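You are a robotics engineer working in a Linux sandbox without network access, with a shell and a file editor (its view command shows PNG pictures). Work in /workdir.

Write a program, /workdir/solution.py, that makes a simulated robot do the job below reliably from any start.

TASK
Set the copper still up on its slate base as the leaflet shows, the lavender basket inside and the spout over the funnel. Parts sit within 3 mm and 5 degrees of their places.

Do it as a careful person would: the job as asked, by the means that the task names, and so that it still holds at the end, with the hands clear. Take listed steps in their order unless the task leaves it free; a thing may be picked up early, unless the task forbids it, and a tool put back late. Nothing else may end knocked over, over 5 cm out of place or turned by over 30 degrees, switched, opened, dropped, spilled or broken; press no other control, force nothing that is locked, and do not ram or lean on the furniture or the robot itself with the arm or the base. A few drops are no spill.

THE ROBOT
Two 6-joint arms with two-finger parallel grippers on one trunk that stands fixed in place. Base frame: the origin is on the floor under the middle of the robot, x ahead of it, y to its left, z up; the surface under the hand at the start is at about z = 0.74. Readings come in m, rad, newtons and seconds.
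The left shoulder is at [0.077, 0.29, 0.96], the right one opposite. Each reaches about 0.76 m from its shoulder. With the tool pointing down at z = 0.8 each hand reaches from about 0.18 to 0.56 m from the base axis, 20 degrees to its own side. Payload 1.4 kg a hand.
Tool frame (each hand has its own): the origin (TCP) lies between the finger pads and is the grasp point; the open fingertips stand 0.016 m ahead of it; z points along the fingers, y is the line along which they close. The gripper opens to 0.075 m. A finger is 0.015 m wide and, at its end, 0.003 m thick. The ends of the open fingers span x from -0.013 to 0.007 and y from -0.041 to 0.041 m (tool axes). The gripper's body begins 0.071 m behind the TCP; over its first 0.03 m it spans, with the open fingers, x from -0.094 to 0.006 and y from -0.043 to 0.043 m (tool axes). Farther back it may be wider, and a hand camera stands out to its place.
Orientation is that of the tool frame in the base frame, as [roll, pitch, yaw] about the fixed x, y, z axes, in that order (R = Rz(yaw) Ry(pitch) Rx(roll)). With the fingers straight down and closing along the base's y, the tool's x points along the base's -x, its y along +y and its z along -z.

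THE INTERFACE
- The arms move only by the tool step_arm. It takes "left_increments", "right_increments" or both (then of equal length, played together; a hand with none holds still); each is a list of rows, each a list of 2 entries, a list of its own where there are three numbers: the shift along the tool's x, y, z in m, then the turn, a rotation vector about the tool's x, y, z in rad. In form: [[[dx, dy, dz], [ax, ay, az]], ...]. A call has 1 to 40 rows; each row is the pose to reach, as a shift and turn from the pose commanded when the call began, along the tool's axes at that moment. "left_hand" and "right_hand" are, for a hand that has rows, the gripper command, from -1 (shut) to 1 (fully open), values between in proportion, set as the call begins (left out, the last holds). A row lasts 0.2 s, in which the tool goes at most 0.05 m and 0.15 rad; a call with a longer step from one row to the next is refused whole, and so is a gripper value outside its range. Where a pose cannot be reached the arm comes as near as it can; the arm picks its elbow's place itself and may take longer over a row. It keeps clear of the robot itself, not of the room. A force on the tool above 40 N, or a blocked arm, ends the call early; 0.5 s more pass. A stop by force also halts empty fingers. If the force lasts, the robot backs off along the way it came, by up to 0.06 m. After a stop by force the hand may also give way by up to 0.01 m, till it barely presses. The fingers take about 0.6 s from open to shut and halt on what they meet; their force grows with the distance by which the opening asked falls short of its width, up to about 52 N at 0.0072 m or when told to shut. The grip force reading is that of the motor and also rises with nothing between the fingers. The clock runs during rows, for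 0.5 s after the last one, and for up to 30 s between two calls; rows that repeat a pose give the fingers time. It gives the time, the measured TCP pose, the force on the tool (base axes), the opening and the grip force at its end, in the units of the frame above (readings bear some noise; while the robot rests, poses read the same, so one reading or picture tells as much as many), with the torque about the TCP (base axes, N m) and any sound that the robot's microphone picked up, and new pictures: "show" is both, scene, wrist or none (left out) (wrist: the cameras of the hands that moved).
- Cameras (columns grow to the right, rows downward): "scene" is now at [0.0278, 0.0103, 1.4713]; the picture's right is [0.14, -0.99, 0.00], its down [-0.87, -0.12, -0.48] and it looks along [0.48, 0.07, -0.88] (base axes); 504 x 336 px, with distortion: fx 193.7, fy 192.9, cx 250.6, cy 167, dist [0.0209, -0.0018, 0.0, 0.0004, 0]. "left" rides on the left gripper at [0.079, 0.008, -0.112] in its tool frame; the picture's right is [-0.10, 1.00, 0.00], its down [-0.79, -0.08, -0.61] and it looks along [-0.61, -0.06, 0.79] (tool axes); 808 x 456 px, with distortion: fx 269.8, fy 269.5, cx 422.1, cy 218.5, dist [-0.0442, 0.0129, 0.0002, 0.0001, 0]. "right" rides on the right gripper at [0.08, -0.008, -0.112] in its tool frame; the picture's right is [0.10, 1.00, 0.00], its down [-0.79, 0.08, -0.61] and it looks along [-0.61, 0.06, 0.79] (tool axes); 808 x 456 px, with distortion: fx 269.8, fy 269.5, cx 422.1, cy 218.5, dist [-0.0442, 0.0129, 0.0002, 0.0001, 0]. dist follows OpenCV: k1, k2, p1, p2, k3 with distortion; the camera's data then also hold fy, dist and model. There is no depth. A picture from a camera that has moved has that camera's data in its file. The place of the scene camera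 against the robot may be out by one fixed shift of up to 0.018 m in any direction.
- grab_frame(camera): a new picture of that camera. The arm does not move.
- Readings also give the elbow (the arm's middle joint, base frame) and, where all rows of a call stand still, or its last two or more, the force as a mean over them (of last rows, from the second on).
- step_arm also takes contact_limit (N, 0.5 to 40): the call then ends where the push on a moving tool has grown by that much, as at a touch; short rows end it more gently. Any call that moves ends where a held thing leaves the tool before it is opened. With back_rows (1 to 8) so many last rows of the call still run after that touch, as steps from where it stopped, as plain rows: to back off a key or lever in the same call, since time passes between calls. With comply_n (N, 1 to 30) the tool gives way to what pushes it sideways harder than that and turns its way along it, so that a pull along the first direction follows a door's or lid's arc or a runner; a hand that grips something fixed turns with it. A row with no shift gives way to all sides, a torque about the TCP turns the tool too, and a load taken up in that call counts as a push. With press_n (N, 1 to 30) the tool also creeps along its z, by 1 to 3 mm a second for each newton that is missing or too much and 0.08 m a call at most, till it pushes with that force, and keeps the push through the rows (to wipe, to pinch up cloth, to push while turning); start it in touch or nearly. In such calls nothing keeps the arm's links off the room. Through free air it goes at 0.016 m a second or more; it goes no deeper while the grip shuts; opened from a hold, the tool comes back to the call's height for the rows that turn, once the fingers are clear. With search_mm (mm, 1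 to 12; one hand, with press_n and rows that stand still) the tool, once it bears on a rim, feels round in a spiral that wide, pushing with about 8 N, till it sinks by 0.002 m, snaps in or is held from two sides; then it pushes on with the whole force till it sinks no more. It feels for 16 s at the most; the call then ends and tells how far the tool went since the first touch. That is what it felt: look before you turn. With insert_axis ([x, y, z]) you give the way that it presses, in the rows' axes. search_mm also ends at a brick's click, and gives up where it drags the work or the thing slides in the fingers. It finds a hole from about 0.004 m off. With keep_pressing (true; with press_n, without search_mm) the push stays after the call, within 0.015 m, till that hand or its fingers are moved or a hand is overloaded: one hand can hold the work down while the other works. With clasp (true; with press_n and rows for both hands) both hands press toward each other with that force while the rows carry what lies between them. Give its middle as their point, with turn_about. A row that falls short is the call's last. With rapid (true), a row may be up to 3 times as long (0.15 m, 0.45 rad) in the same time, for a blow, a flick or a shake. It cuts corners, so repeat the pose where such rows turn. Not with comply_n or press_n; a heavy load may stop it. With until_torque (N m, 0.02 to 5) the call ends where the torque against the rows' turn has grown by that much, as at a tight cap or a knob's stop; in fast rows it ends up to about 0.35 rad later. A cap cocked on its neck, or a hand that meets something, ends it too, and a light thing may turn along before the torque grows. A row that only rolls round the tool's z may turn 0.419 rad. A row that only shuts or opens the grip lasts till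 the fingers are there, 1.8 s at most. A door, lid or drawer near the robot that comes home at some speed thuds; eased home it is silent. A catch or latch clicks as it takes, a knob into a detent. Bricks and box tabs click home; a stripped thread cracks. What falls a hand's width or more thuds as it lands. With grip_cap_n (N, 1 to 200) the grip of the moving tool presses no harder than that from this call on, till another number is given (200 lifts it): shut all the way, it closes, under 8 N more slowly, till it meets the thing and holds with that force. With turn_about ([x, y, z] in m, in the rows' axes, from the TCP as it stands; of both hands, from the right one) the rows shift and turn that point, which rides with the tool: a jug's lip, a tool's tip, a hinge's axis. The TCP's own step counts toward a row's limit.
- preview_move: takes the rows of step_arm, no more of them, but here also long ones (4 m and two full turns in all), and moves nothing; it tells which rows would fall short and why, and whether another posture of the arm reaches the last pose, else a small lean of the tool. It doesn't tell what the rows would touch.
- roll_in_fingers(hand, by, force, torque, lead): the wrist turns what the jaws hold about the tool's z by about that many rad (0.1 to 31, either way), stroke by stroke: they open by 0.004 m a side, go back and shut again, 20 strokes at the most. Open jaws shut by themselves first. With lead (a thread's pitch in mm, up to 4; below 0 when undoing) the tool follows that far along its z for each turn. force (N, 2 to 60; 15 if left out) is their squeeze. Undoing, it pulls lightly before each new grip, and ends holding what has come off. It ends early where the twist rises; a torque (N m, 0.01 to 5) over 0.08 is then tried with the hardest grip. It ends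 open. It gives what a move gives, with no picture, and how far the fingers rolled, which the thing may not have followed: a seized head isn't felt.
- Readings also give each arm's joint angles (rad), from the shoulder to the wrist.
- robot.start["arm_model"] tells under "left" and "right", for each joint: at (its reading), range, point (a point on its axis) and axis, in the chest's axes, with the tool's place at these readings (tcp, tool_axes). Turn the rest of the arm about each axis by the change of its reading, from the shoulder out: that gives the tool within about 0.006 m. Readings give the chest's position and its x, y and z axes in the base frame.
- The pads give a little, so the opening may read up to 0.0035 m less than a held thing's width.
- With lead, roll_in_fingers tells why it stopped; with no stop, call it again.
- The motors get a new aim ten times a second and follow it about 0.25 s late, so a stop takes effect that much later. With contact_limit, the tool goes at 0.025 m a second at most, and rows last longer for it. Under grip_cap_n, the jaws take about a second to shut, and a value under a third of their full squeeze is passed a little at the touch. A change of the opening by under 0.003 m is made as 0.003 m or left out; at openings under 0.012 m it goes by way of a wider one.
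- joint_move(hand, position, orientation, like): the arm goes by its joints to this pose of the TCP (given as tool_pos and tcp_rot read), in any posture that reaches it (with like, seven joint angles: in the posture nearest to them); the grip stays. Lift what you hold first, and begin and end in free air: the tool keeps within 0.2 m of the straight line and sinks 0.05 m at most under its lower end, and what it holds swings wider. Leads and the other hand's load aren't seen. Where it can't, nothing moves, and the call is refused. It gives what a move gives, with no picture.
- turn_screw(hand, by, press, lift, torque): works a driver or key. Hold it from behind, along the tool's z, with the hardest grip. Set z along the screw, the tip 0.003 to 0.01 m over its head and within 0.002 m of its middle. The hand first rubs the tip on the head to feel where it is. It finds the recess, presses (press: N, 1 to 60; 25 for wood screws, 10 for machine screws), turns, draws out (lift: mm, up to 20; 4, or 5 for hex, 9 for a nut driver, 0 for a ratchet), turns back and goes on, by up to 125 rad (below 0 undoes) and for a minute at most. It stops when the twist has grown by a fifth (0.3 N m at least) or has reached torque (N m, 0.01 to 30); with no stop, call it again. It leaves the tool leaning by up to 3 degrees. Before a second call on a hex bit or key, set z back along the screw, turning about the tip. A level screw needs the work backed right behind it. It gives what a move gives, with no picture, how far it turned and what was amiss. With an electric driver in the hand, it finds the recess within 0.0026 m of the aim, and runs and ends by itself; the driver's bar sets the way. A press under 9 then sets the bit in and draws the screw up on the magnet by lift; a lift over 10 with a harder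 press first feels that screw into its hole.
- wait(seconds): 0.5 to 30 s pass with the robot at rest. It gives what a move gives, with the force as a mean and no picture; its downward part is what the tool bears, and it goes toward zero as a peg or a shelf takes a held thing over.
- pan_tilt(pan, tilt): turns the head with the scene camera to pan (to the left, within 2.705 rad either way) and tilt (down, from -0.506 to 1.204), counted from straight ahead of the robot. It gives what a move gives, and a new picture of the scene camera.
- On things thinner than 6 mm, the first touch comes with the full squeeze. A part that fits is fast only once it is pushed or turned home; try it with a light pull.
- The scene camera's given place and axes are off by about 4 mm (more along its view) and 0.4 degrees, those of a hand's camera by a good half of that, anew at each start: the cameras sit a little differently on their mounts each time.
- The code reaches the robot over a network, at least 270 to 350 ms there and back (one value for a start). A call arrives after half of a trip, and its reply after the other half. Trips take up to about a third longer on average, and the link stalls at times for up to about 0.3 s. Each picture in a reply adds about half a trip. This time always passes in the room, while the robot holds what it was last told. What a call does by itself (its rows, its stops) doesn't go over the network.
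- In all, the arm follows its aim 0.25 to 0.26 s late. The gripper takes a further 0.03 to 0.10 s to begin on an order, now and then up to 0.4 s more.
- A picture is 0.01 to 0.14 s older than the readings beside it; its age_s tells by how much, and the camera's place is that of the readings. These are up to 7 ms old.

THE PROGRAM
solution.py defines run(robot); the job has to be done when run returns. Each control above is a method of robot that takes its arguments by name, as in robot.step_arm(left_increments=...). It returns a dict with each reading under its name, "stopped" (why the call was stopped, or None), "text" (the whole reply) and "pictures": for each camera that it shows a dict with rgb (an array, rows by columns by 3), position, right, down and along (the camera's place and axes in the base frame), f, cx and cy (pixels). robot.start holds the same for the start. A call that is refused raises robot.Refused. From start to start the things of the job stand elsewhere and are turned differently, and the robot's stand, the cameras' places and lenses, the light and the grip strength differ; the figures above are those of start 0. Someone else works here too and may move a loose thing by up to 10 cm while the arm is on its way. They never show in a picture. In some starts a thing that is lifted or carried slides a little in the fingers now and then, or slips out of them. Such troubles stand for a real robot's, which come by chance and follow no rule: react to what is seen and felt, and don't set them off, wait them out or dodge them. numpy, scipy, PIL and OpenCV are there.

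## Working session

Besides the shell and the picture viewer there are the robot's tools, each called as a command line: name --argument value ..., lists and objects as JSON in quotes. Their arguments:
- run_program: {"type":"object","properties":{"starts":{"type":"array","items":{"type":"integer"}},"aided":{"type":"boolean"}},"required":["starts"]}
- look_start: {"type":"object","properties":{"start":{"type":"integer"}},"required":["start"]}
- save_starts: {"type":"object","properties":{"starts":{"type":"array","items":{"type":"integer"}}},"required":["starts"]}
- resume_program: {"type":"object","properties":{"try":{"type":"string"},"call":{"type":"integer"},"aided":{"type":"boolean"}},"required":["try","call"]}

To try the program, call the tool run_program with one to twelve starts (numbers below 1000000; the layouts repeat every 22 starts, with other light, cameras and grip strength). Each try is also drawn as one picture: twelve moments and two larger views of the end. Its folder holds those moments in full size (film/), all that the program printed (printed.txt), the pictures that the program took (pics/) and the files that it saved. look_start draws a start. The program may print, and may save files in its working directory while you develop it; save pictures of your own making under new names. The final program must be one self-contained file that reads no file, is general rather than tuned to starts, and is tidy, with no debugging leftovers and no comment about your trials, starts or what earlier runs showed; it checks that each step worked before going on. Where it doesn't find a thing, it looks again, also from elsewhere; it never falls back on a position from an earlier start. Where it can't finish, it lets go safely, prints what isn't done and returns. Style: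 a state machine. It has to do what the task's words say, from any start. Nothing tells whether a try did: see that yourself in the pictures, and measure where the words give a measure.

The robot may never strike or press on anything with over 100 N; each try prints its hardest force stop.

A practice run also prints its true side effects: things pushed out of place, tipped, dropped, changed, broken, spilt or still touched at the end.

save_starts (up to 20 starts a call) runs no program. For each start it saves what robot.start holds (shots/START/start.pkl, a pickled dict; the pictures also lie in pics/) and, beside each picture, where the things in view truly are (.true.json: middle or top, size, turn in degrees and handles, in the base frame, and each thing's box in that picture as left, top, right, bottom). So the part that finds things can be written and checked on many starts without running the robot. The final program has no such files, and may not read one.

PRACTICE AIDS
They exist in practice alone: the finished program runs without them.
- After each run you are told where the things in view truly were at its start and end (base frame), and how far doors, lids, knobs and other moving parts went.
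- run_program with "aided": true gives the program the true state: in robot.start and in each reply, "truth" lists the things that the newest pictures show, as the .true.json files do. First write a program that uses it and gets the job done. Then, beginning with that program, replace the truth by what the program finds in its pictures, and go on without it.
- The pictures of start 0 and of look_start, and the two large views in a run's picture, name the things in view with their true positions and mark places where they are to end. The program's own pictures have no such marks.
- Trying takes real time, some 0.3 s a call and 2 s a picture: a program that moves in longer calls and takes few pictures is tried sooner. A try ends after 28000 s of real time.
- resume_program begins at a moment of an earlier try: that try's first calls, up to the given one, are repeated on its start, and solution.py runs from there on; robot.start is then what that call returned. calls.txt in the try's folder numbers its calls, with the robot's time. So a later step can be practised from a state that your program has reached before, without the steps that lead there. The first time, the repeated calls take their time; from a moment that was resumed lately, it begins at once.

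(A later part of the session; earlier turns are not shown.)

```bash
cd /workdir && cat src/40_vision*
```

```text
# ---------------------------------------------------------------- pictures and the fit of outlines

BEARINGS = 8


def tool_pose(reply, hand):
    R = Rotation.from_euler("xyz", reply[hand + "_tcp_rot"]).as_matrix()
    return pose(R, reply[hand + "_tool_pos"])


def sample(image, uv, method=cv2.INTER_LINEAR):
    """The image's values at pixel places (..., 2)."""
    flat = np.asarray(uv, np.float32).reshape(-1, 2)
    padded = np.vstack([flat, np.zeros((-len(flat) % 1024 + 1024, 2), np.float32)]).reshape(-1, 1024, 2)
    values = cv2.remap(image, padded, None, method, borderMode=cv2.BORDER_REPLICATE)
    return values.reshape((-1,) + image.shape[2:])[:len(flat)].reshape(uv.shape[:-1] + image.shape[2:])


class View:
    """One picture of a hand camera, with the arm's state when it was taken."""

    def __init__(self, calibration, picture, q, gap):
        self.calibration, self.hand, self.q, self.gap = calibration, calibration.hand, q, gap
        self.rgb = picture["rgb"]
        self.focal = np.array([picture["f"], picture.get("fy", picture["f"])])
        self.middle = np.array([picture["cx"], picture["cy"]])
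        self.distortion = picture.get("dist", np.zeros(5))
        self.play = np.zeros(6)
        r, g, b = self.rgb.astype(np.float32).transpose(2, 0, 1)
        self.planes = np.dstack([(r + g + b) / 3, 1.2 * (r - g), 1.2 * (g - b)])
        self.update()
        self.clear = self.clear_of_gripper()
        self.distances = self.edge_distances()
        self.tones = self.tones_against_table()

    def update(self):
        self.frames = self.calibration.frames(self.q, self.play)
        self.tool = self.frames[-1]
        self.camera = self.tool @ self.calibration.mount()
        self.eye = self.camera[:3, 3]

    def project(self, points):
        """Pixel places of points of the room, and whether they fall into the picture."""
        local = (points - self.eye) @ self.camera[:3, :3]
        xy = np.clip(local[..., :2] / np.maximum(local[..., 2:], 1e-3), -2.2, 2.2)
        k1, k2, p1, p2, k3 = self.distortion
        x, y = xy[..., 0], xy[..., 1]
        r2 = x * x + y * y
        radial = 1 + r2 * (k1 + r2 * (k2 + r2 * k3))
        u = (x * radial + 2 * p1 * x * y + p2 * (r2 + 2 * x * x)) * self.focal[0] + self.middle[0]
        v = (y * radial + p1 * (r2 + 2 * y * y) + 2 * p2 * x * y) * self.focal[1] + self.middle[1]
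        rows, columns = self.rgb.shape[:2]
        inside = (local[..., 2] > 0.02) & (u > 3) & (u < columns - 4) & (v > 3) & (v < rows - 4)
        return np.stack([u, v], -1), inside

    def clear_of_gripper(self):
        """A mask of the pixels that the hand's own body and fingers leave free."""
        mask = np.ones(self.rgb.shape[:2], np.uint8)
        for mesh, M in [(PALM, np.eye(4))] + fingers_at(self.gap):
            for quad in self.project(apply(self.tool @ M, mesh.quads))[0]:
                cv2.fillConvexPoly(mask, quad.round().astype(np.int32), 0)
        return cv2.erode(mask, np.ones((7, 7), np.uint8))

    def tones_against_table(self):
        """Brightness, redness and blueness as logarithms, with the table top's own at zero."""
        r, g, b = np.log(cv2.GaussianBlur(self.rgb, (0, 0), 0.6).astype(np.float32) + 8).transpose(2, 0, 1)
        tones = np.dstack([(r + g + b) / 3, r - g, b - g])
        spots = np.mgrid[0.18:0.62:0.008, -0.25:0.55:0.008, TABLE_Z:1].reshape(3, -1).T
        uv, seen = self.sees(spots)
        table = sample(tones, uv[seen]) if seen.sum() > 100 else tones[self.clear > 0][::50]
        low, high = np.percentile(table[:, 0], (45, 90))
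        return tones - np.median(table[(table[:, 0] >= low) & (table[:, 0] <= high)], 0)

    def edge_distances(self):
        """One picture below the other for each bearing: quarter pixels to the nearest edge of that bearing."""
        smooth = cv2.GaussianBlur(self.planes, (0, 0), 0.8)
        du, dv = (cv2.Sobel(smooth, cv2.CV_32F, k, 1 - k) / 8 for k in (1, 0))
        uu, vv, uv = (du * du).sum(2), (dv * dv).sum(2), (du * dv).sum(2)
        bearing = np.arctan2(2 * uv, uu - vv) / 2
        strength = 1000 * np.sqrt(uu + vv) / (smooth[..., 0] + 30)
        edges = cv2.Canny(*((strength * f(bearing)).astype(np.int16) for f in (np.cos, np.sin)), 30, 55, L2gradient=True)
        edges = (edges > 0) & (self.clear > 0)
        steps = bearing / np.pi * BEARINGS
        others = [~edges | (np.abs((steps - k + BEARINGS / 2) % BEARINGS - BEARINGS / 2) > 0.9) for k in range(BEARINGS)]
        distances = [cv2.distanceTransform(mask.astype(np.uint8), cv2.DIST_L2, 3) for mask in others]
        return np.minimum(4 * np.vstack(distances), 255).astype(np.uint8)

    def distance_to_edge(self, uv, normal):
        rows = self.rgb.shape[0]
        bearing = np.round(np.arctan2(normal[:, 1], normal[:, 0]) / np.pi * BEARINGS) % BEARINGS
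        places = np.stack([uv[..., 0], np.clip(uv[..., 1], 0, rows - 1) + np.float32(rows * bearing)], -1)
        return sample(self.distances, places, cv2.INTER_NEAREST) / np.float32(4)

    def sees(self, points):
        uv, inside = self.project(points)
        return uv, inside & (sample(self.clear, uv, cv2.INTER_NEAREST) > 0)

    def edges_across(self, uv, normal, reach):
        """The strongest edges on short lines across an outline: their offsets (px) and contrasts."""
        steps = np.arange(-reach - 1, reach + 1.25, 0.5)
        tangent = normal[:, ::-1] * (1, -1)
        lines = uv[:, None] + steps[:, None] * normal[:, None]
        profile = sum(sample(self.planes, lines + k * tangent[:, None], cv2.INTER_CUBIC) for k in (-1, 0, 1)) / 3
        slope = np.linalg.norm(profile[:, 3:] - profile[:, :-3], axis=2)
        a, b, c = slope[:, :-2], slope[:, 1:-1], slope[:, 2:]
        peak = (b > a) & (b >= c)
        offset = steps[1:-4] + 0.75 + peak * 0.25 * (a - c) / np.minimum(a - 2 * b + c, -1e-6)
        contrast = peak * b / ((profile[:, 4:-1, 0] + profile[:, 1:-4, 0]) / 2 + 30)
        best = np.argsort(-contrast, axis=1)[:, :4]
        return np.take_along_axis(offset, best, 1), np.take_along_axis(contrast, best, 1)


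def in_sight(eye, points, obstacles):
    """Which points are behind none of some meshes at their poses."""
    seen, points = np.ones(len(points), bool), points + 2 * MM * unit(eye - points)
    for mesh, M in obstacles:
        back = inverse(M)
        seen[seen] = mesh.cast(apply(back, eye), apply(back, points[seen]))[0] > 1
    return seen


class Outline:
    """What a view should show of a mesh at a pose."""

    def __init__(self, view, mesh, M, others=(), spacing=3.0, masked=True):
        points, normal, rim, face = mesh.outline(apply(inverse(M), view.eye), spacing / view.focal[0])
        points, normal = apply(M, points), normal @ M[:3, :3].T
        uv, seen = view.sees(points) if masked else view.project(points)
        seen[seen] = in_sight(view.eye, points[seen], others)
        self.points, self.uv, self.rim, self.stuff = points[seen], uv[seen], rim[seen], mesh.stuff[face[seen]]
        normal, self.round = normal[seen], mesh.round[face[seen]]
        along = unit(np.cross(self.points - view.eye, normal))
        self.normal = unit(view.project(self.points + 1e-4 * along)[0] - self.uv)[:, ::-1] * (1, -1)
        gain = ((view.project(self.points + 1e-4 * normal)[0] - self.uv) * self.normal).sum(1) / 1e-4
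        self.normal *= np.sign(gain)[:, None]
        pull = normal * np.abs(gain)[:, None]
        facet_moment = self.round * (np.cross(self.points - M[:3, 3], pull) @ M[:3, 2])
        self.wrench = np.hstack([pull, np.cross(self.points, pull) - np.outer(facet_moment, M[:3, 2])])

    def __len__(self):
        return len(self.uv)

    def only(self, chosen):
        for field in ("points", "uv", "rim", "round", "stuff", "normal", "wrench"):
            setattr(self, field, getattr(self, field)[chosen])
        return self

    def flow(self, view):
        """How the pixels move with each part of a twist."""
        ways = [np.broadcast_to(axis, self.points.shape) for axis in (X, Y, Z)]
        ways += [np.cross(axis, self.points) for axis in (X, Y, Z)]
        return np.stack([(view.project(self.points + 1e-4 * way)[0] - self.uv) / 1e-4 for way in ways], -1)

    def match(self, view, reach):
        """For each point, the offset of the likeliest edge and a weight for it."""
        offset, contrast = view.edges_across(self.uv, self.normal, reach)
        merit = np.clip(contrast - 0.04, 0, 0.25) ** 1.5 * np.exp(-0.5 * (2.5 * offset / reach) ** 2)
        best = merit.argmax(1)[:, None]
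        offset, merit = np.take_along_axis(offset, best, 1)[:, 0], np.take_along_axis(merit, best, 1)[:, 0]
        return offset, merit / (merit + 0.008) / (1 + (3 * offset / reach) ** 2) * np.where(self.rim, 1, 0.6)


def finger_outlines(view):
    fingers = [(mesh, view.tool @ M) for mesh, M in fingers_at(view.gap)]
    outlines = [Outline(view, *finger, [other], masked=False) for finger, other in zip(fingers, fingers[::-1])]
    return [o.only(o.rim & (apply(inverse(view.tool), o.points)[:, 2] > -44 * MM)) for o in outlines]


def twists_about(point, R=np.eye(3)):
    """Columns: shifts along, and turns about, the axes R set at a point."""
    return np.block([[R, np.cross(point, R.T).T], [np.zeros((3, 3)), R]])


class Thing:
    """A thing's pose is in the room's frame, or in the tool frame of the hand that holds it."""

    def __init__(self, name, mesh, slot):
        self.name, self.mesh, self.slot = name, mesh, slice(slot, slot + 6)
        self.pose, self.holder = None, None

    def centre(self):
        return apply(self.pose, self.mesh.centre)


class World:
    """All that is estimated, with one covariance: both arms' calibrations and the things' poses."""

    EDGE_NOISE = 0.5
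    FREE_POINTS = 30

    def __init__(self):
        size = len(Calibration.SPREAD)
        self.arms = {hand: Calibration(hand) for hand in HANDS}
        self.arm_slot = {hand: slice(k * size, (k + 1) * size) for k, hand in enumerate(HANDS)}
        self.things = {name: Thing(name, mesh, 2 * size + 6 * k) for k, (name, mesh) in enumerate(MESHES.items())}
        self.first_covariance = np.diag(np.r_[Calibration.SPREAD, Calibration.SPREAD, np.ones(6 * len(MESHES))] ** 2)
        seats = np.r_[16:22, size + 16:size + 22]
        self.first_covariance[np.ix_(seats, seats)] += np.tile(np.diag(Calibration.TRUNK_SPREAD ** 2), (2, 2))
        self.covariance = self.first_covariance.copy()
        self.tools = {}

    def put(self, name, M, spread, holder=None, about=(0, 0, 0)):
        """Sets a thing's pose afresh. The spread is of shifts, and of turns about a point of its mesh."""
        thing = self.things[name]
        thing.pose, thing.holder = M.copy(), holder
        self.covariance[thing.slot, :] = self.covariance[:, thing.slot] = 0
        ways = twists_about(M[:3, :3] @ about) * spread
        self.covariance[thing.slot, thing.slot] = ways @ ways.T

    def age(self):
        """Lets all estimates grow a little less sure."""
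        drift = [0.015 * Calibration.SPREAD] * 2 + [np.repeat([0.12 * MM, 0.04 * DEG], 3)] * len(self.things)
        self.covariance += np.diag(np.concatenate(drift) ** 2)

    def known(self):
        return [name for name, thing in self.things.items() if thing.pose is not None]

    def in_room(self, thing, view=None):
        if thing.holder is None:
            return thing.pose
        return (view.tool if view is not None and view.hand == thing.holder else self.tools[thing.holder]) @ thing.pose

    def obstacles(self, view=None, but=None):
        return [(thing.mesh, self.in_room(thing, view)) for thing in self.things.values()
                if thing.pose is not None and thing.name != but]

    def outline(self, view, name, M=None, spacing=3.0):
        thing = self.things[name]
        return Outline(view, thing.mesh, self.in_room(thing, view) if M is None else M, self.obstacles(view, name), spacing)

    def snapshot(self):
        return ({hand: arm.values.copy() for hand, arm in self.arms.items()}, self.covariance.copy(),
                {name: (None if t.pose is None else t.pose.copy(), t.holder) for name, t in self.things.items()})

    def restore(self, snapshot, views=(), plays=None):
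        values, covariance, poses = snapshot
        self.covariance = covariance.copy()
        for hand in HANDS:
            self.arms[hand].values = values[hand].copy()
        for name, (M, holder) in poses.items():
            self.things[name].pose, self.things[name].holder = None if M is None else M.copy(), holder
        for k, view in enumerate(views):
            view.play[:] = plays[k] if plays else 0
            view.update()

    def motions(self, view, play_slot, size):
        """How the tool and the camera of a view move with each unknown."""
        slot, twists = self.arm_slot[view.hand].start, joint_twists(view.frames)
        tool = np.zeros((6, size))
        tool[:, slot:slot + 6] = tool[:, play_slot] = twists
        tool[:, slot + 6:slot + 10] = (twists * view.calibration.torques(view.frames))[:, 1:5]
        tool[:, slot + 16:slot + 22] = twists_about(Calibration.CHEST)
        camera = tool.copy()
        camera[:, slot + 10:slot + 16] = twists_about(view.eye, view.camera[:3, :3])
        return tool, camera

    def search(self, views, names):
        """A coarse step for all estimates: tries many within their spread and keeps the best on the edges."""
        count = len(self.covariance)
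        root, seen = np.linalg.cholesky(self.covariance), []
        for view in views:
            view.update()
            tool, camera = self.motions(view, slice(count, count + 6), count + 6)
            for outline, motion in filter(None, (self.relative_motion(view, n, tool, camera, 3) for n in names)):
                if len(outline) >= 8:
                    seen.append((view, outline, motion[:, :count] @ root))
        if not seen:
            return np.zeros(count)
        total = sum(len(outline) for _, outline, _ in seen)
        seen = [(view, outline.only(slice(None, None, total // 400 + 1)), motion) for view, outline, motion in seen]
        flows = [outline.flow(view) @ motion for view, outline, motion in seen]
        stacked = np.concatenate(flows).reshape(-1, count)
        power, ways = np.linalg.eigh(stacked.T @ stacked / (len(stacked) / 2))
        ways, pixels = ways[:, power > 0.3], np.sqrt(power[power > 0.3])
        if not len(pixels):
            return np.zeros(count)
        flows = [np.float32(flow @ ways).reshape(-1, len(pixels)).T for flow in flows]
        random = np.random.default_rng(0)
        tries = random.normal(0, 1.3, (int(np.clip(20 * np.prod(np.maximum(pixels / 2, 1)), 300, 4000)), len(pixels)))
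        blur = max(2.0, pixels.max() / 3)
        while True:
            score = -0.004 * (tries ** 2).sum(1)
            for (view, outline, _), flow in zip(seen, flows):
                uv = np.float32(outline.uv) + (np.float32(tries) @ flow).reshape(len(tries), -1, 2)
                near = 1 / (1 + (view.distance_to_edge(uv, outline.normal) / blur) ** 2)
                score += near @ np.where(outline.rim, 1, 0.6) / (len(stacked) / 2)
            best = tries[np.argsort(-score)[:max(5, len(tries) // 40)]]
            if blur < 1.2:
                return root @ ways @ best[0]
            blur *= 0.75
            tries = np.vstack([best, np.repeat(best, 24, 0)])
            tries[len(best):] += random.normal(0, 1, tries[len(best):].shape) * np.minimum(0.7, 0.8 * blur / pixels)

    def fit(self, views, names, reaches=(4, 3, 2, 1.5), fingers=False, search=False, afresh=False):
        """Moves all estimates so that the named things' outlines lie on edges in the views."""
        count = len(self.covariance)
        size = count + 6 * len(views)
        prior = np.zeros((size, size))
        prior[:count, :count] = np.linalg.inv(self.covariance)
        prior[count:, count:] = np.diag(np.tile(Calibration.PLAY ** -2, len(views)))
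        moved = np.zeros(size)
        if afresh:
            moved[count:] = np.concatenate([view.play for view in views])
            for hand, arm in self.arms.items():
                moved[self.arm_slot[hand]] = arm.values - arm.USUAL
        if search:
            step = np.r_[self.search(views, names), np.zeros(size - count)]
            moved += step
            self.advance(step, views)
        for reach in reaches:
            normal, pull = prior.copy(), -prior @ moved
            for k, view in enumerate(views):
                view.update()
                tool, camera = self.motions(view, slice(count + 6 * k, count + 6 * k + 6), size)
                seen = [self.relative_motion(view, name, tool, camera, reach) for name in names]
                if fingers:
                    seen += [(outline, tool - camera) for outline in finger_outlines(view)]
                for outline, motion in filter(None, seen):
                    if len(outline) < 8:
                        continue
                    offset, weight = outline.match(view, reach)
                    weight *= min(1, self.FREE_POINTS / (weight.sum() + 1e-9)) / max(self.EDGE_NOISE, reach / 6) ** 2
                    weighted = outline.wrench.T * weight
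                    normal += motion.T @ (weighted @ outline.wrench) @ motion
                    pull += motion.T @ (weighted @ offset)
            step = np.linalg.solve(normal, pull)
            moved += step
            self.advance(step, views)
        self.covariance = np.linalg.inv(normal)[:count, :count]

    def relative_motion(self, view, name, tool, camera, reach):
        """A thing's outline in a view, and how it moves against the camera with each unknown."""
        thing = self.things[name]
        if thing.pose is None or thing.holder not in (None, view.hand):
            return None
        M = self.in_room(thing, view)
        if not view.project(apply(M, thing.mesh.corners[::7]))[1].any():
            return None
        if thing.holder is None:
            motion = -camera
            motion[:, thing.slot] = twists_about(M[:3, 3])
        else:
            motion = tool - camera
            motion[:, thing.slot] = twists_about(M[:3, 3], view.tool[:3, :3])
        return self.outline(view, name, M, max(2.5, reach)), motion

    def advance(self, step, views):
        for hand in HANDS:
            self.arms[hand].values += step[self.arm_slot[hand]]
        for thing in self.things.values():
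            if thing.pose is not None:
                thing.pose = pose(turn(step[thing.slot][3:]) @ thing.pose[:3, :3], thing.pose[:3, 3] + step[thing.slot][:3])
        for view, change in zip(views, step[len(self.covariance):].reshape(-1, 6)):
            view.play += change
            view.update()

    def support(self, views, name, M=None):
        """The share of a thing's visible rim that lies on an edge, and how many rim points are visible."""
        good = total = 0
        for view in views:
            outline = self.outline(view, name, M)
            if len(outline):
                offset, contrast = view.edges_across(outline.uv, outline.normal, 2)
                good += (((np.abs(offset) < 1.0) & (contrast > 0.07)).any(1) & outline.rim).sum()
                total += outline.rim.sum()
        return good / max(total, 1), total
```

```bash
cd /workdir && cat src/50_find*; cat dev/harness.py; cat mk; cat tmp/b6.py; cat dev/bodyfit.py
```

```text
# ---------------------------------------------------------------- finding things

TONES = {  # brightness, redness and blueness against the table: their means and spreads
    "copper": ((-0.7, 0.46, -0.32), (0.7, 0.15, 0.27)), "brass": ((-0.65, 0.19, -0.6), (0.7, 0.11, 0.24)),
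    "iron": ((-1.4, 0, 0.1), (0.42, 0.12, 0.17)), "slate": ((-0.52, -0.1, 0.16), (0.28, 0.055, 0.075)),
    "glass": ((-0.42, -0.29, 0.42), (0.35, 0.14, 0.15)), "lavender": ((-0.5, 0.13, 0.66), (0.4, 0.09, 0.18)),
    "white": ((-0.25, -0.03, 0.14), (0.6, 0.06, 0.065)), "navy": ((-0.6, -0.07, 0.3), (0.5, 0.09, 0.12)),
    "oak": ((-0.3, 0.13, -0.17), (0.45, 0.055, 0.075)), "paper": ((-0.5, -0.1, 0.2), (0.5, 0.08, 0.09)),
    "table": ((-0.15, 0.01, 0.0), (0.45, 0.05, 0.055))}
TONED_LIKE = {"steel": "white", "cork": "oak"}
FIXTURES = ("base", "block")
ROUND = ("burner", "boiler", "basket", "dome", "flask", "funnel", "thermometer")
NEARLY_ROUND = ("wide stand", "tall stand", "pot")
LARGE = ("block", "boiler", "pot", "dome", "wide stand", "tall stand", "burner", "basket", "flask")
SMALL = ("pipe", "thermometer", "funnel")
TABLE_AREA = ((0.1, -0.58), (0.88, 0.74))


def likeness(tones, stuff):
    mean, spread = np.float32(TONES[TONED_LIKE.get(stuff, stuff)])
    return np.exp(-0.5 * np.square((tones - mean) / spread) @ np.ones(3, np.float32))


def lying(mesh, R, height=TABLE_Z):
    """The mesh turned by R, its centre over the origin and its lowest point at a height."""
    return pose(R, (*-(R @ mesh.centre)[:2], height - (mesh.corners @ R[2]).min()))


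@functools.cache
def resting_rolls(name):
    """The rolls about its x axis at which a thing can rest on the table, the likeliest first."""
    if name in FIXTURES:
        return [0.0]
    if name == "pipe":
        return [91 * DEG, -91 * DEG]
    mesh, rolls = MESHES[name], np.arange(-180, 180) * DEG
    height = -((mesh.corners - mesh.mass_centre)[:, 1:] @ (np.sin(rolls), np.cos(rolls))).min(0)
    stable = rolls[(height == ndimage.minimum_filter1d(height, 11, mode="wrap")) & ((rolls >= 0) | (rolls == -np.pi))]
    stable = list(stable) + [-roll for roll in stable if name == "pot" and roll > 0]
    return sorted(stable, key=abs)[name == "thermometer":]


def likely_rolls(name):
    """The resting rolls, and those of the pipe when it leans on something."""
    return resting_rolls(name) + [roll * DEG for roll in (0, 60, -60, 30, -30) if name == "pipe"]


def levelled(name, M):
    """The same pose; a round part that leans is spun so that its x axis is level."""
    if name in ROUND and np.hypot(*M[2, :2]) > 0.05:
        return M @ pose(rot_z(heading(M[2, :2]) - np.pi / 2))
    return M


class Volume:
    """For each stuff and each point of a grid over the table: the share of the views that show it there."""

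    CELL, LEVEL, LEVELS = 4 * MM, 9 * MM, 11
    LOW_CLUTTER = 0.085

    def __init__(self, views=(), obstacles=()):
        (x0, y0), (x1, y1) = TABLE_AREA
        self.origin = np.array([x0, y0, TABLE_Z + 3 * MM])
        self.shape = (self.LEVELS, int((x1 - x0) / self.CELL), int((y1 - y0) / self.CELL))
        level, row, column = np.indices(self.shape).reshape(3, -1)
        self.points = np.float32(self.origin + np.column_stack([row * self.CELL, column * self.CELL, level * self.LEVEL]))
        self.coarse = np.ravel_multi_index((level - level % 2, row - row % 2, column - column % 2), self.shape)
        self.places = self.points[:self.shape[1] * self.shape[2], :2]
        self.sums = {stuff: np.zeros(self.shape, np.float32) for stuff in TONES}
        self.total = np.full(self.shape, 0.3, np.float32)
        self.on_table, self.barred = np.ones(self.shape[1:], bool), np.zeros(self.shape[1:], bool)
        for view in views:
            self.add(view, obstacles)

    def add(self, view, obstacles):
        uv, seen = view.sees(self.points)
        tested = seen & (self.coarse == np.arange(len(seen)))
        tested[tested] = ~in_sight(view.eye, self.points[tested], obstacles)
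        seen = np.flatnonzero(seen & ~tested[self.coarse])
        weight = np.minimum(0.3 ** 2 / np.square(self.points[seen] - np.float32(view.eye)).sum(1), 1)
        tones = sample(view.tones, uv[seen])
        self.total.ravel()[seen] += weight
        for stuff, sums in self.sums.items():
            sums.ravel()[seen] += weight * likeness(tones, stuff)

    def share(self, stuff):
        return self.sums[stuff] / self.total

    def table_edges(self):
        """The x of the table's near edge and the y of its right edge."""
        bare, (xs, ys) = self.share("table")[0], self.places.T.reshape((2,) + self.shape[1:])
        xs, ys = xs[:, 0], ys[0]
        near = xs[np.argmax(np.percentile(bare[:, (ys > -0.15) & (ys < 0.5)], 70, axis=1) > 0.5)]
        along = np.percentile(bare[(xs > near + 0.01) & (xs < near + 0.45)], 80, axis=0)
        step = ndimage.gaussian_filter1d(along, 1.5, order=1) * (ndimage.minimum_filter1d(along, 9) < 0.55)
        beyond = np.maximum.accumulate(ndimage.uniform_filter1d(along, 7)) < 0.65
        return near, ys[np.argmax(step * ndimage.maximum_filter1d(beyond, 9))]

    def keep_to_table(self, near, right):
        self.on_table = (self.places > (near - 15 * MM, right - 15 * MM)).all(1).reshape(self.shape[1:])

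    def footprint(self, mesh, M, margin=8 * MM):
        near = np.flatnonzero(np.linalg.norm(self.places - apply(M, mesh.centre)[:2], axis=1) < mesh.radius)
        free = np.ones(self.shape[1:], bool)
        free.ravel()[near] = np.isnan(mesh.tops(M, self.places[near])[0])
        return (ndimage.distance_transform_edt(free) * self.CELL <= margin) & ~free.all()

    def large_things(self, world):
        """The cells under large things other than the known ones."""
        covered = (self.share("table")[0] < 0.25) & self.on_table
        for thing in world.things.values():
            if thing.pose is not None:
                covered &= ~self.footprint(thing.mesh, thing.pose, (20 if thing.name in SMALL else 8) * MM)
        return ndimage.binary_opening(covered, np.ones((15, 15)))

    def clutter(self, covered):
        """The heights of large things that are no parts: sheets at the back lean away, the rest are low."""
        labels, rows = ndimage.label(covered)[0], np.arange(self.shape[1])[:, None]
        behind = covered & np.isin(labels, labels[-12:])
        front = ndimage.median_filter(np.where(behind.any(0), behind.argmax(0), len(rows)), 45)
        paper = (self.share("paper")[0] * ((rows >= front) & (rows < front + 15))).sum(0) / 15
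        front = np.where(ndimage.grey_closing(paper, 25) > 0.2, front, len(rows))
        depth = np.maximum(rows + 1 - ndimage.minimum_filter1d(front, 3), 0) * self.CELL
        return np.maximum(np.minimum(1.9 * depth, 0.28), self.LOW_CLUTTER * (covered & ~behind))

    def probes(self, mesh, M):
        """Points in a thing's faces and on the table beside it, each with a stuff to look for and a weight."""
        random = np.random.default_rng(0)
        shown = mesh.area * np.clip(mesh.normal @ M[2, :3] + 0.8, 0, 1)
        face = random.choice(len(shown), 1500, p=shown / shown.sum())
        mix = random.dirichlet(np.ones(4) / 2, len(face))
        points = apply(M, np.einsum("nk,nkd->nd", mix, mesh.quads[face]) - 1.5 * MM * mesh.normal[face])
        stuff = np.array([TONED_LIKE.get(s, s) for s in mesh.stuff[face]])
        usable = (points[:, 2] < self.origin[2] + self.LEVELS * self.LEVEL) & np.isin(stuff, list(TONES))
        kinds, counts = np.unique(stuff[usable], return_counts=True)
        bearing = random.uniform(0, 2 * np.pi, len(points))
        beside = (points[:, :2] + 16 * MM * np.column_stack([np.cos(bearing), np.sin(bearing)]))[usable]
        beside = beside[np.isnan(mesh.tops(M, beside)[0]) & (cKDTree(points[:, :2]).query(beside)[0] > 7 * MM)]
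        probes = []
        for kind, weight in zip(kinds, counts ** 0.7 / (counts ** 0.7).sum()):
            inner = points[usable & (stuff == kind)][:int(80 * weight) + 3]
            outer = random.permutation(beside)[:int(40 * weight) + 3]
            for sought, within, without in ((kind, 1.0, -0.6), ("table", -0.5, 0.4)):
                probes += [(p[:2], p[2], sought, within * weight / len(inner)) for p in inner]
                probes += [(p, TABLE_Z, sought, without * weight / len(outer)) for p in outer]
        return probes

    def peaks(self, mesh, M, yaws, count):
        """The places where a thing, resting as M and turned to one of the yaws, best matches the colours."""
        probes = self.probes(mesh, M)
        pad = int(max(np.linalg.norm(probe[0]) for probe in probes) / self.CELL) + 2
        shares = {stuff: np.where(self.barred, np.float32(0.5 * (stuff == "table")), self.share(stuff))
                  for stuff in {probe[2] for probe in probes}}
        padded = {stuff: np.pad(share, ((0, 0), (pad, pad), (pad, pad)), "edge") for stuff, share in shares.items()}
        scores = np.repeat(np.float32((self.on_table & ~self.barred) - 1.0)[None], len(yaws), 0)
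        for score, yaw in zip(scores, yaws):
            R = rot_z(yaw)[:2, :2] / self.CELL
            for xy, z, stuff, weight in probes:
                i, j = np.round(R @ xy).astype(int) + pad
                level = min(max(round((z - self.origin[2]) / self.LEVEL), 0), self.LEVELS - 1)
                score += np.float32(weight) * padded[stuff][level, i:i + self.shape[1], j:j + self.shape[2]]
        found = []
        for _ in range(count):
            k, i, j = np.unravel_index(scores.argmax(), scores.shape)
            found.append((scores[k, i, j], pose(rot_z(yaws[k]), (*self.origin[:2] + (i * self.CELL, j * self.CELL), 0)) @ M))
            scores[np.abs(wrap(yaws - yaws[k])) < 35 * DEG, max(i - 4, 0):i + 5, max(j - 4, 0):j + 5] = -1
        return found


def candidates(volume, name, rolls, heights=(TABLE_Z,)):
    """Likely poses of a thing: the best of each way of resting first, then the others."""
    mesh, found = MESHES[name], []
    for roll, height in itertools.product(rolls, heights):
        standing = abs(np.sin(roll)) < 0.01
        span = 1 if standing and name in ROUND + ("pot",) else 90 if standing and "stand" in name else 360
        yaws = np.arange(0, span, 6 if mesh.radius > 0.08 else 15) * DEG
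        peaks = volume.peaks(mesh, lying(mesh, rot_x(roll), height), yaws, 6)
        found += [(score - 0.04 * rank, M) for rank, (score, M) in enumerate(peaks)]
    yield from [M for _, M in sorted(found, key=lambda entry: -entry[0])][:16]


def racked(world, name):
    """The poses in which a small part may stand in the holes of the oak block."""
    block = world.things["block"].pose
    if block is None or name not in SMALL:
        return []
    if name == "pipe":
        return [block @ shift(HOLES[0] * MM - 0.14, 0, 0.045)]
    return [block @ shift(x * MM, 0, 0.006) for x in HOLES]


def askew(name, seat):
    """The poses of a part on its seat: straight, and caught on the rim to each side."""
    tilt = min(np.arctan2(SEATS[name].depth, MESHES[name].radius), 25 * DEG)
    lean = shift(z=SEATS[name].depth / 2) @ pose(rot_y(tilt))
    return [seat] + [seat @ pose(rot_z(yaw)) @ lean @ pose(rot_z(-yaw)) for yaw in np.arange(6) * np.pi / 3]


def best_views(world, views, name, M, count):
    """The views that show most of a thing, and from nearest by."""
    corners, obstacles = MESHES[name].corners, world.obstacles(but=name)
    points, worth = apply(M, corners[::len(corners) // 40 + 1]), []
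    for view in views:
        seen = in_sight(view.eye, points[view.sees(points)[1]], obstacles).sum() / len(points)
        worth.append(seen ** 2 / np.linalg.norm(view.eye - points.mean(0)))
    return [views[k] for k in np.argsort(worth)[::-1][:count] if worth[k] > 0.1]


def colour_match(world, views, name):
    """How well the pixels just within a thing's rim have the tones of its stuffs."""
    values = []
    for view in views:
        outline = world.outline(view, name)
        tones = sample(view.tones, outline.uv - 1.7 * outline.normal)
        for stuff in set(outline.stuff) & (set(TONES) | set(TONED_LIKE)):
            values += list(likeness(tones[outline.rim & (outline.stuff == stuff)], stuff))
    return np.mean(values) if values else 0.0


def best_spin(world, views, name, spins):
    """Of some turns of a nearly round thing about its axis, the one that puts its legs or its spout on edges."""
    thing, merits = world.things[name], np.zeros(len(spins))
    for k, view in itertools.product(range(len(spins)), views):
        outline = world.outline(view, name, world.in_room(thing, view) @ pose(rot_z(spins[k])))
        if len(outline.only(~outline.round)):
            tones = sample(view.tones, outline.uv - 1.5 * outline.normal)
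            merits[k] += (1 / (1 + (view.distance_to_edge(outline.uv, outline.normal) / 1.5) ** 2) - 0.4).sum()
            merits[k] += (likeness(tones, outline.stuff[0]) - 0.2).sum()
    return spins[merits.argmax()] if merits.max() > 3 else 0.0


def settle(world, name, slack=3 * MM):
    """Sets a thing down at its fitted pose, firmly if it rests on the table in one of its usual ways."""
    mesh, M = MESHES[name], levelled(name, world.things[name].pose)
    low = apply(M, mesh.corners)[:, 2].min() - TABLE_Z
    for roll in resting_rolls(name):
        if name in FIXTURES or (angle_between(M[2, :3], rot_x(roll)[2]) < 4 * DEG and abs(low) < 3 * MM):
            M = shift(*apply(M, mesh.centre)[:2]) @ lying(mesh, rot_z(heading(M[:3, 0])) @ rot_x(roll))
            tip = (0.1 if abs(np.sin(roll)) < 0.01 else 0.7) * DEG
            return world.put(name, M, [slack, slack, 0.3 * MM, tip, tip, 10 * DEG], about=mesh.centre)
    world.put(name, M, [slack] * 3 + [10 * DEG] * 3, about=mesh.centre)


def locate(world, views, name, poses):
    """Tries poses for a thing against the views, and keeps the best one if it is good enough."""
    mesh, before, best = MESHES[name], world.snapshot(), (0.0, None)
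    plays = [view.play.copy() for view in views]
    spread = [5 * MM, 5 * MM, 0.3 * MM, 0.1 * DEG, 0.1 * DEG, 4 * DEG] if name in FIXTURES else \
        [3.5 * MM, 3.5 * MM, 3 * MM, 6 * DEG, 6 * DEG, (4 if mesh.radius > 0.08 else 12) * DEG]
    for tried, M in enumerate(poses):
        chosen = best_views(world, views, name, M, 5)
        if not chosen:
            continue
        world.put(name, M, spread, about=mesh.centre)
        world.fit(chosen, [name], (3, 2), search=True)
        share, count = world.support(chosen, name)
        merit = share * min(1, count / 40) + 0.5 * colour_match(world, chosen, name)
        if merit > best[0]:
            best = merit, world.things[name].pose
        world.restore(before, views, plays)
        if best[0] > 1.0 and tried >= 2 or best[0] > 1.15:
            break
    if best[0] < 0.8:
        return False
    world.things[name].pose, world.things[name].holder = best[1], None
    chosen = best_views(world, views, name, best[1], 8)
    if name in NEARLY_ROUND:
        spin = best_spin(world, chosen[:6], name, np.arange(0, 360 if name == "pot" else 90, 3) * DEG)
        world.things[name].pose = best[1] @ pose(rot_z(spin))
    settle(world, name)
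    world.fit(chosen, [name], (3, 2, 1.5))
    return True


def locate_base(world, views):
    """Finds the base in pictures of arms that are not yet calibrated, and calibrates them on it."""
    before, best = world.snapshot(), (0.0, None)
    for M in candidates(Volume(views), "base", [0.0]):
        for M in (M, M @ pose(rot_z(np.pi))):
            world.put("base", M, [10 * MM, 10 * MM, 0.3 * MM, 0.1 * DEG, 0.1 * DEG, 3.5 * DEG])
            chosen = best_views(world, views, "base", M, 4)
            merit = sum(align(world, view, ["base"], 0.7) for view in chosen) / 4
            if merit > best[0]:
                best = merit, world.snapshot(), [view.play.copy() for view in views], chosen
            world.restore(before, views)
        if best[0] > 0.8:
            break
    if best[0] < 0.4:
        return False
    world.restore(best[1], views, best[2])
    left = [view for view in best_views(world, views, "base", world.things["base"].pose, len(views)) if view not in best[3]]
    for _ in range(2):
        left = [view for view in left if not align(world, view, ["base"], 0.7)]
    return True


def fit_afresh(world, views):
    """One fit of both arms and all known things to all views, free of the order in which they were found."""
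    names = world.known()
    world.covariance = world.first_covariance.copy()
    for name in names:
        settle(world, name, 0.2)
    world.fit(views, names, (3, 2, 2, 1.5), fingers=True, afresh=True)


def align(world, view, names, least):
    """Fits one view to known things. Gives the share of their rims on edges, or 0 and no change below the least."""
    before = world.snapshot()
    world.fit([view], names, search=True)
    shares, counts = np.transpose([world.support([view], name) for name in names])
    share = shares @ counts / max(counts.sum(), 40)
    if share < least:
        world.restore(before, [view])
    return share if share >= least else 0.0


def misfits(world, view, name):
    share, count = world.support([view], name)
    return count >= 30 and share < 0.5


def refit(world, view, name):
    """Fits one thing by itself, with ever more slack while it fits poorly. Tells whether it was found."""
    thing, before, play = world.things[name], world.snapshot(), view.play.copy()
    best = (-1.0,)
    for slack in (0, 1, 2.5):
        world.restore(before, [view], [play])
        if slack:
            world.put(name, thing.pose, slack * np.repeat([2.2 * MM, 4 * DEG], 3), thing.holder, thing.mesh.centre)
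        world.fit([view], [name], search=True)
        if name in NEARLY_ROUND:
            spin = best_spin(world, [view], name, np.arange(-18, 19, 1.5) * DEG)
            if abs(spin) > 2 * DEG:
                spread = [0.7 * MM] * 3 + [0.7 * DEG, 0.7 * DEG, 2 * DEG]
                world.put(name, thing.pose @ pose(rot_z(spin)), spread, thing.holder, thing.mesh.centre)
                world.fit([view], [name], (2, 1.5))
        share, count = world.support([view], name)
        if count < 30 and not slack:
            return True
        merit = share * min(1, count / 30) - 0.07 * (slack > 0)
        if merit > best[0]:
            best = merit, world.snapshot(), view.play.copy()
        if best[0] > 0.8:
            break
    found = best[0] > 0.52
    world.restore(best[1] if found else before, [view], [best[2] if found else play])
    return found


# ======== dev hooks (not in the final program)
import os, pickle, time, json, sys, traceback
np.set_printoptions(precision=1, suppress=True, linewidth=200)
_NAMES = {'slate still base':'base','spirit burner':'burner','wide iron stand':'wide stand','copper boiler':'boiler','lavender basket':'basket','onion dome':'dome','small glass flask':'flask','enamel funnel':'funnel','tall iron stand':'tall stand','cooling pot':'pot','swan neck pipe':'pipe','thermometer':'thermometer','drilled oak block':'block'}
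_CFG = json.load(open('/workdir/tmp/cfg.json'))
class _Done(Exception): pass
class _Robot:
    def __init__(s, r): s.r, s.start, s.Refused, s.n, s.truth, s.last = r, r.start, r.Refused, 0, {}, r.start
    def __getattr__(s, k):
        def call(**kw):
            s.n += 1; rep = getattr(s.r, k)(**kw); s.last = rep
            extra = [l for l in rep.get('text', '').split('\n') if l.split(':')[0] not in s.start and l.strip()]
            if _CFG.get('full'): log('FULL', {k: v for k, v in rep.items() if k not in ('pictures', 'truth')}, kw)
            if extra: log('   TEXT', ' / '.join(extra)[:600])
            if s.n > _CFG.get('until', 9999): raise _Done
            for t in rep.get('truth', []):
                if t['name'] in _NAMES: s.truth[_NAMES[t['name']]] = dict(t, call=s.n)
            return rep
        return call
_S = ['']; _log = None; _R = None; _calls = []; _obs = [0]
def log(*a):
    print(*a, file=_log); _log.flush()
_send = Arm.send
def _send2(self, poses, picture=False, gap=None):
    q0, c0 = self.q.copy(), solve_joints(self.hand, self.command)[0]
    try: _send(self, poses, picture, gap)
    finally:
        r = _R.last; h = self.hand; t = self.held()
        _calls.append(dict(n=_R.n, h=h, q0=q0, c0=c0, cmd=solve_joints(h, poses)[0], q=self.q.copy(), held=t and t.name, com=apply(t.pose, t.mesh.mass_centre) if t else (0, 0, 0), free=getattr(self, 'free', None), state=_S[0], gap=self.gap, force=r[h + '_force'], by=[f.name for f in traceback.extract_stack()[-5:-1]]))
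        log('   #%d %s rows %d lag(mrad) %s F %s gap %.1f' % (_R.n, h[0], len(poses), ((solve_joints(h, self.command)[0] - self.q) * 1e3).round().astype(int), np.round(r[h + '_force']).astype(int), self.gap * 1e3))
Arm.send = _send2
_follow = Arm.follow
def _follow2(self, *a, **k):
    self.free = k.get('free', True)
    try: _follow(self, *a, **k)
    finally: self.free = None
Arm.follow = _follow2
_line = Arm.line
def _line2(self, goal, *a, **k):
    _line(self, goal, *a, **k); t = self.held()
    log('      miss', self.miss(goal, FINGERTIP if t is None else t.pose[:3, 3]) * 1e3, '%.1fdeg' % (np.linalg.norm(turn_vector(goal[:3, :3] @ self.tool[:3, :3].T)) / DEG))
Arm.line = _line2
_travel = Arm.travel
def _travel2(self, goal, *a, **k):
    _travel(self, goal, *a, **k); log('      miss [travel] %.1f' % (self.error(goal) * 1e3))
    if self.error(goal) > 3.5e-3: log('!! RESYNC #%d %.1f' % (_R.n, self.error(goal) * 1e3))
Arm.travel = _travel2
_observe = Job.observe
def _observe2(self, arm, retake=True):
    before, tools, pic, gap = self.world.snapshot(), dict(self.world.tools), arm.picture, arm.gap
    c0 = {n: self.things[n].centre() for n in self.world.known()}; t0 = time.time()
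    n0 = _R.n; v = _observe(self, arm, retake)
    if _R.n != n0: return v
    ok, jpg = cv2.imencode('.png', pic['rgb'])
    pickle.dump(dict(hand=arm.hand, q=arm.q, gap=gap, pic=dict(pic, rgb=jpg), before=before, after=self.world.snapshot(), play=v.play, tools=tools, truth={k: t for k, t in _R.truth.items() if t['call'] == _R.n}, name=self.name), open('obs%04d.pkl' % _R.n, 'wb'))
    s = []
    for n in self.world.known():
        sh, c = self.world.support([v], n); d = np.linalg.norm(self.things[n].centre() - c0[n]) * 1e3
        if c >= 15 and (n == self.name or sh < .6 or d > 1): s.append('%s %.2f/%d d%.1f' % (n[:5], sh, c, d))
    log('   OBS #%d' % _R.n, '|'.join(s), 'play', v.play / DEG * 10, 'missing', list(self.missing), '%.1fs' % (time.time() - t0))
    return v
Job.observe = _observe2
def _state(job):
    d = {k: v for k, v in job.__dict__.items() if k not in ('world', 'things', 'room', 'planner', 'arms', 'move', 'last_view')}
    return dict(job=d, move=job.move and tuple(job.move), world=job.world.snapshot(), play={h: a.calibration.play for h, a in job.arms.items()}, cmd={h: a.command for h, a in job.arms.items()}, edges=(job.room.near_edge, job.room.right_edge), n=_R.n)
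_set_clutter = Room.set_clutter
def _sc(self, H):
    np.save('clutter.npy', H); _set_clutter(self, H)
Room.set_clutter = _sc
_enter = Job.enter
def _enter2(self, state):
    nm = _S[0] = state.__name__
    if nm not in ('survey', 'take_stock'): pickle.dump(dict(_state(self), state=nm), open('state%04d_%s.pkl' % (_R.n, nm), 'wb'))
    if nm == 'plan' and self.name == _CFG.get('stop'): return None
    m = self.move
    log('%s %s #%d t=%.0f real %.0f' % (nm.upper(), self.name, _R.n, _R.last['time_s'], time.time() - _T0), '' if nm != 'approach' else '%s %s cost %.1f lean %.0f/%.0f' % (m.hand, m.onto, m.cost, angle_between((self.part.pose @ m.grasp['tool'])[:3, 2], -Z) / DEG, angle_between((m.goal @ m.grasp['tool'])[:3, 2], -Z) / DEG))
    if nm == 'check' and self.part.pose is not None and m.onto == 'seat':
        off = inverse(self.place(self.name)) @ self.part.pose; c = self.part.mesh.centre * (self.name == 'pipe', 0, 1)
        log('   SITS', (apply(off, c) - c) * 1e3, 'tilt %.1f yaw %.1f' % (angle_between(off[:3, 2], Z) / DEG, heading(off[:3, 0]) / DEG))
    return _enter(self, state)
Job.enter = _enter2
_print = print
def print(*a, **k):
    if 'file' not in k and _log: _print('!!', *a, file=_log); a = ('#%d' % _R.n,) + tuple(str(x)[:150] for x in a)
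    _print(*a, **k)
def run(robot):
    global _log, _R, _T0
    _log = open('log.txt', 'w'); _R = _Robot(robot); _T0 = time.time(); job = Job(_R); state = job.survey
    if _CFG.get('resume'):
        s = pickle.load(open(_CFG['resume'], 'rb')); job.__dict__.update(s['job']); job.move = s['move'] and Move(*s['move']); job.world.restore(s['world'])
        job.room.near_edge, job.room.right_edge = s['edges']; job.room.set_clutter(np.load(os.path.dirname(_CFG['resume']) + '/clutter.npy')); _R.n = s['n']
        for h, a in job.arms.items(): a.command = s['cmd'][h]; a.calibration.play = s['play'][h]; a.refresh()
        state = getattr(job, s['state']); job.last_view = type('V', (), dict(eye=np.zeros(3)))
    try:
        while state is not None: state = job.enter(state)
        if 'truth' in _R.start:
            _R.pan_tilt(pan=0.0, tilt=1.0); T = _R.truth; b = T['base']; Mb = inverse(pose(rot_z(b['yaw'] * DEG), (*b['centre'][:2], .74))); s = []; bad = []
            for k in SEATS:
                if k not in T: continue
                c = MESHES[k].centre.copy(); c[2] = {'flask': .028, 'boiler': .038, 'dome': .041, 'basket': .029}.get(k, c[2]); per = 90 if 'stand' in k else 360
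                yaw = 0 if k in ROUND else (T[k]['yaw'] - b['yaw'] + per / 2) % per - per / 2
                e = (apply(Mb, np.array(T[k]['centre'])) - SEATS[k].pose[:3, 3] - rot_z(yaw * DEG) @ c) * 1e3
                s.append('%s(%.0f,%.0f,%.0f|%.0f,%d)' % (k[:4], *e, yaw, T[k]['tilt']))
                if np.linalg.norm(e) > 2.6 or abs(yaw) > 3 or T[k]['tilt'] > 3: bad.append(s[-1])
            log('TRUE', *s); _print('TRUE over 2.6mm/3deg:', *bad)
    except _Done: pass
    finally:
        pickle.dump(_calls, open('calls.pkl', 'wb')); pickle.dump(dict(_state(job), state='end'), open('end.pkl', 'wb')); log('END real %.0f' % (time.time() - _T0))
#!/bin/bash
# ./mk ['{"stop":..,"resume":..}']  -> solution.py with dev hooks
cd /workdir; python build.py; cat dev/sol.py dev/harness.py > solution.py; echo "${1:-{\}}" > tmp/cfg.json; python -m py_compile solution.py; cat tmp/cfg.json
from bodyfit import *
from scipy.optimize import least_squares
np.set_printoptions(precision=1, suppress=True, linewidth=200)
Ms=[];S=[]
for h,P,k,why,t in data():
    if why and 'body' in why and k>1: Ms.append(pose(P[k-1][:3,:3],(P[k-1][:3,3]+P[k-2][:3,3])/2))
Ms=np.array(Ms)
def sph(p):
    a=p[5:].reshape(-1,4); return np.vstack([a,a*(1,-1,1,1)])*MM
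def sd(p):
    s=sph(p); C=apply(Ms,s[:,:3]); a,b,c,zt,rs=p[:5]*MM
    o=np.stack([C[...,0]-a,C[...,2]-b,np.abs(C[...,1])-c],-1)
    box=np.linalg.norm(np.maximum(o,0),axis=-1)+np.minimum(o.max(-1),0)
    sh=np.hypot(np.hypot(C[...,0]-.06,np.abs(C[...,1])-.3),np.maximum(C[...,2]-zt,0))-rs
    return (np.minimum(box,sh)-s[:,3]).min(1)
p0=np.r_[160,855,425,970,50,np.ravel([(0,38,10,10),(-8,42,-15,18),(-25,42,-45,28),(-75,30,-80,35),(-8,30,-80,30),(83,12,-120,18),(45,0,-115,25),(-44,0,-150,45)])].astype(float)
def f(p): d=sd(p)*1e3; return np.r_[np.where(d>0,2*d,d),(p-p0)*.3]
s=least_squares(f,p0,loss='soft_l1',f_scale=3); print(s.x[:5]); print(s.x[5:].reshape(-1,4).round()); print(np.percentile(sd(s.x)*1e3,[0,1,5,25,50,75,95,99,99.5,100]))
d=sd(s.x); print(Ms[d>.008][:,:3,3]*100)
import pickle, re, collections
from sol import *
np.set_printoptions(precision=3, suppress=True, linewidth=200)
def data():
    out=[]
    for r in ('017_start1','017_start6'):
        for h,Ms,t in pickle.load(open(f'runs/{r}/probe.pkl','rb')):
            m=re.search(r'\(row (\d+): ([^;]*);',t)
            out.append((h,Ms,int(m.group(1)) if m else None,m.group(2) if m else None,t))
    return out
if __name__=='__main__':
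    D=data()
    print(collections.Counter((d[0],d[3],d[2]==1) for d in D))
    for d in D[:8]: print(d[4][:200])
```

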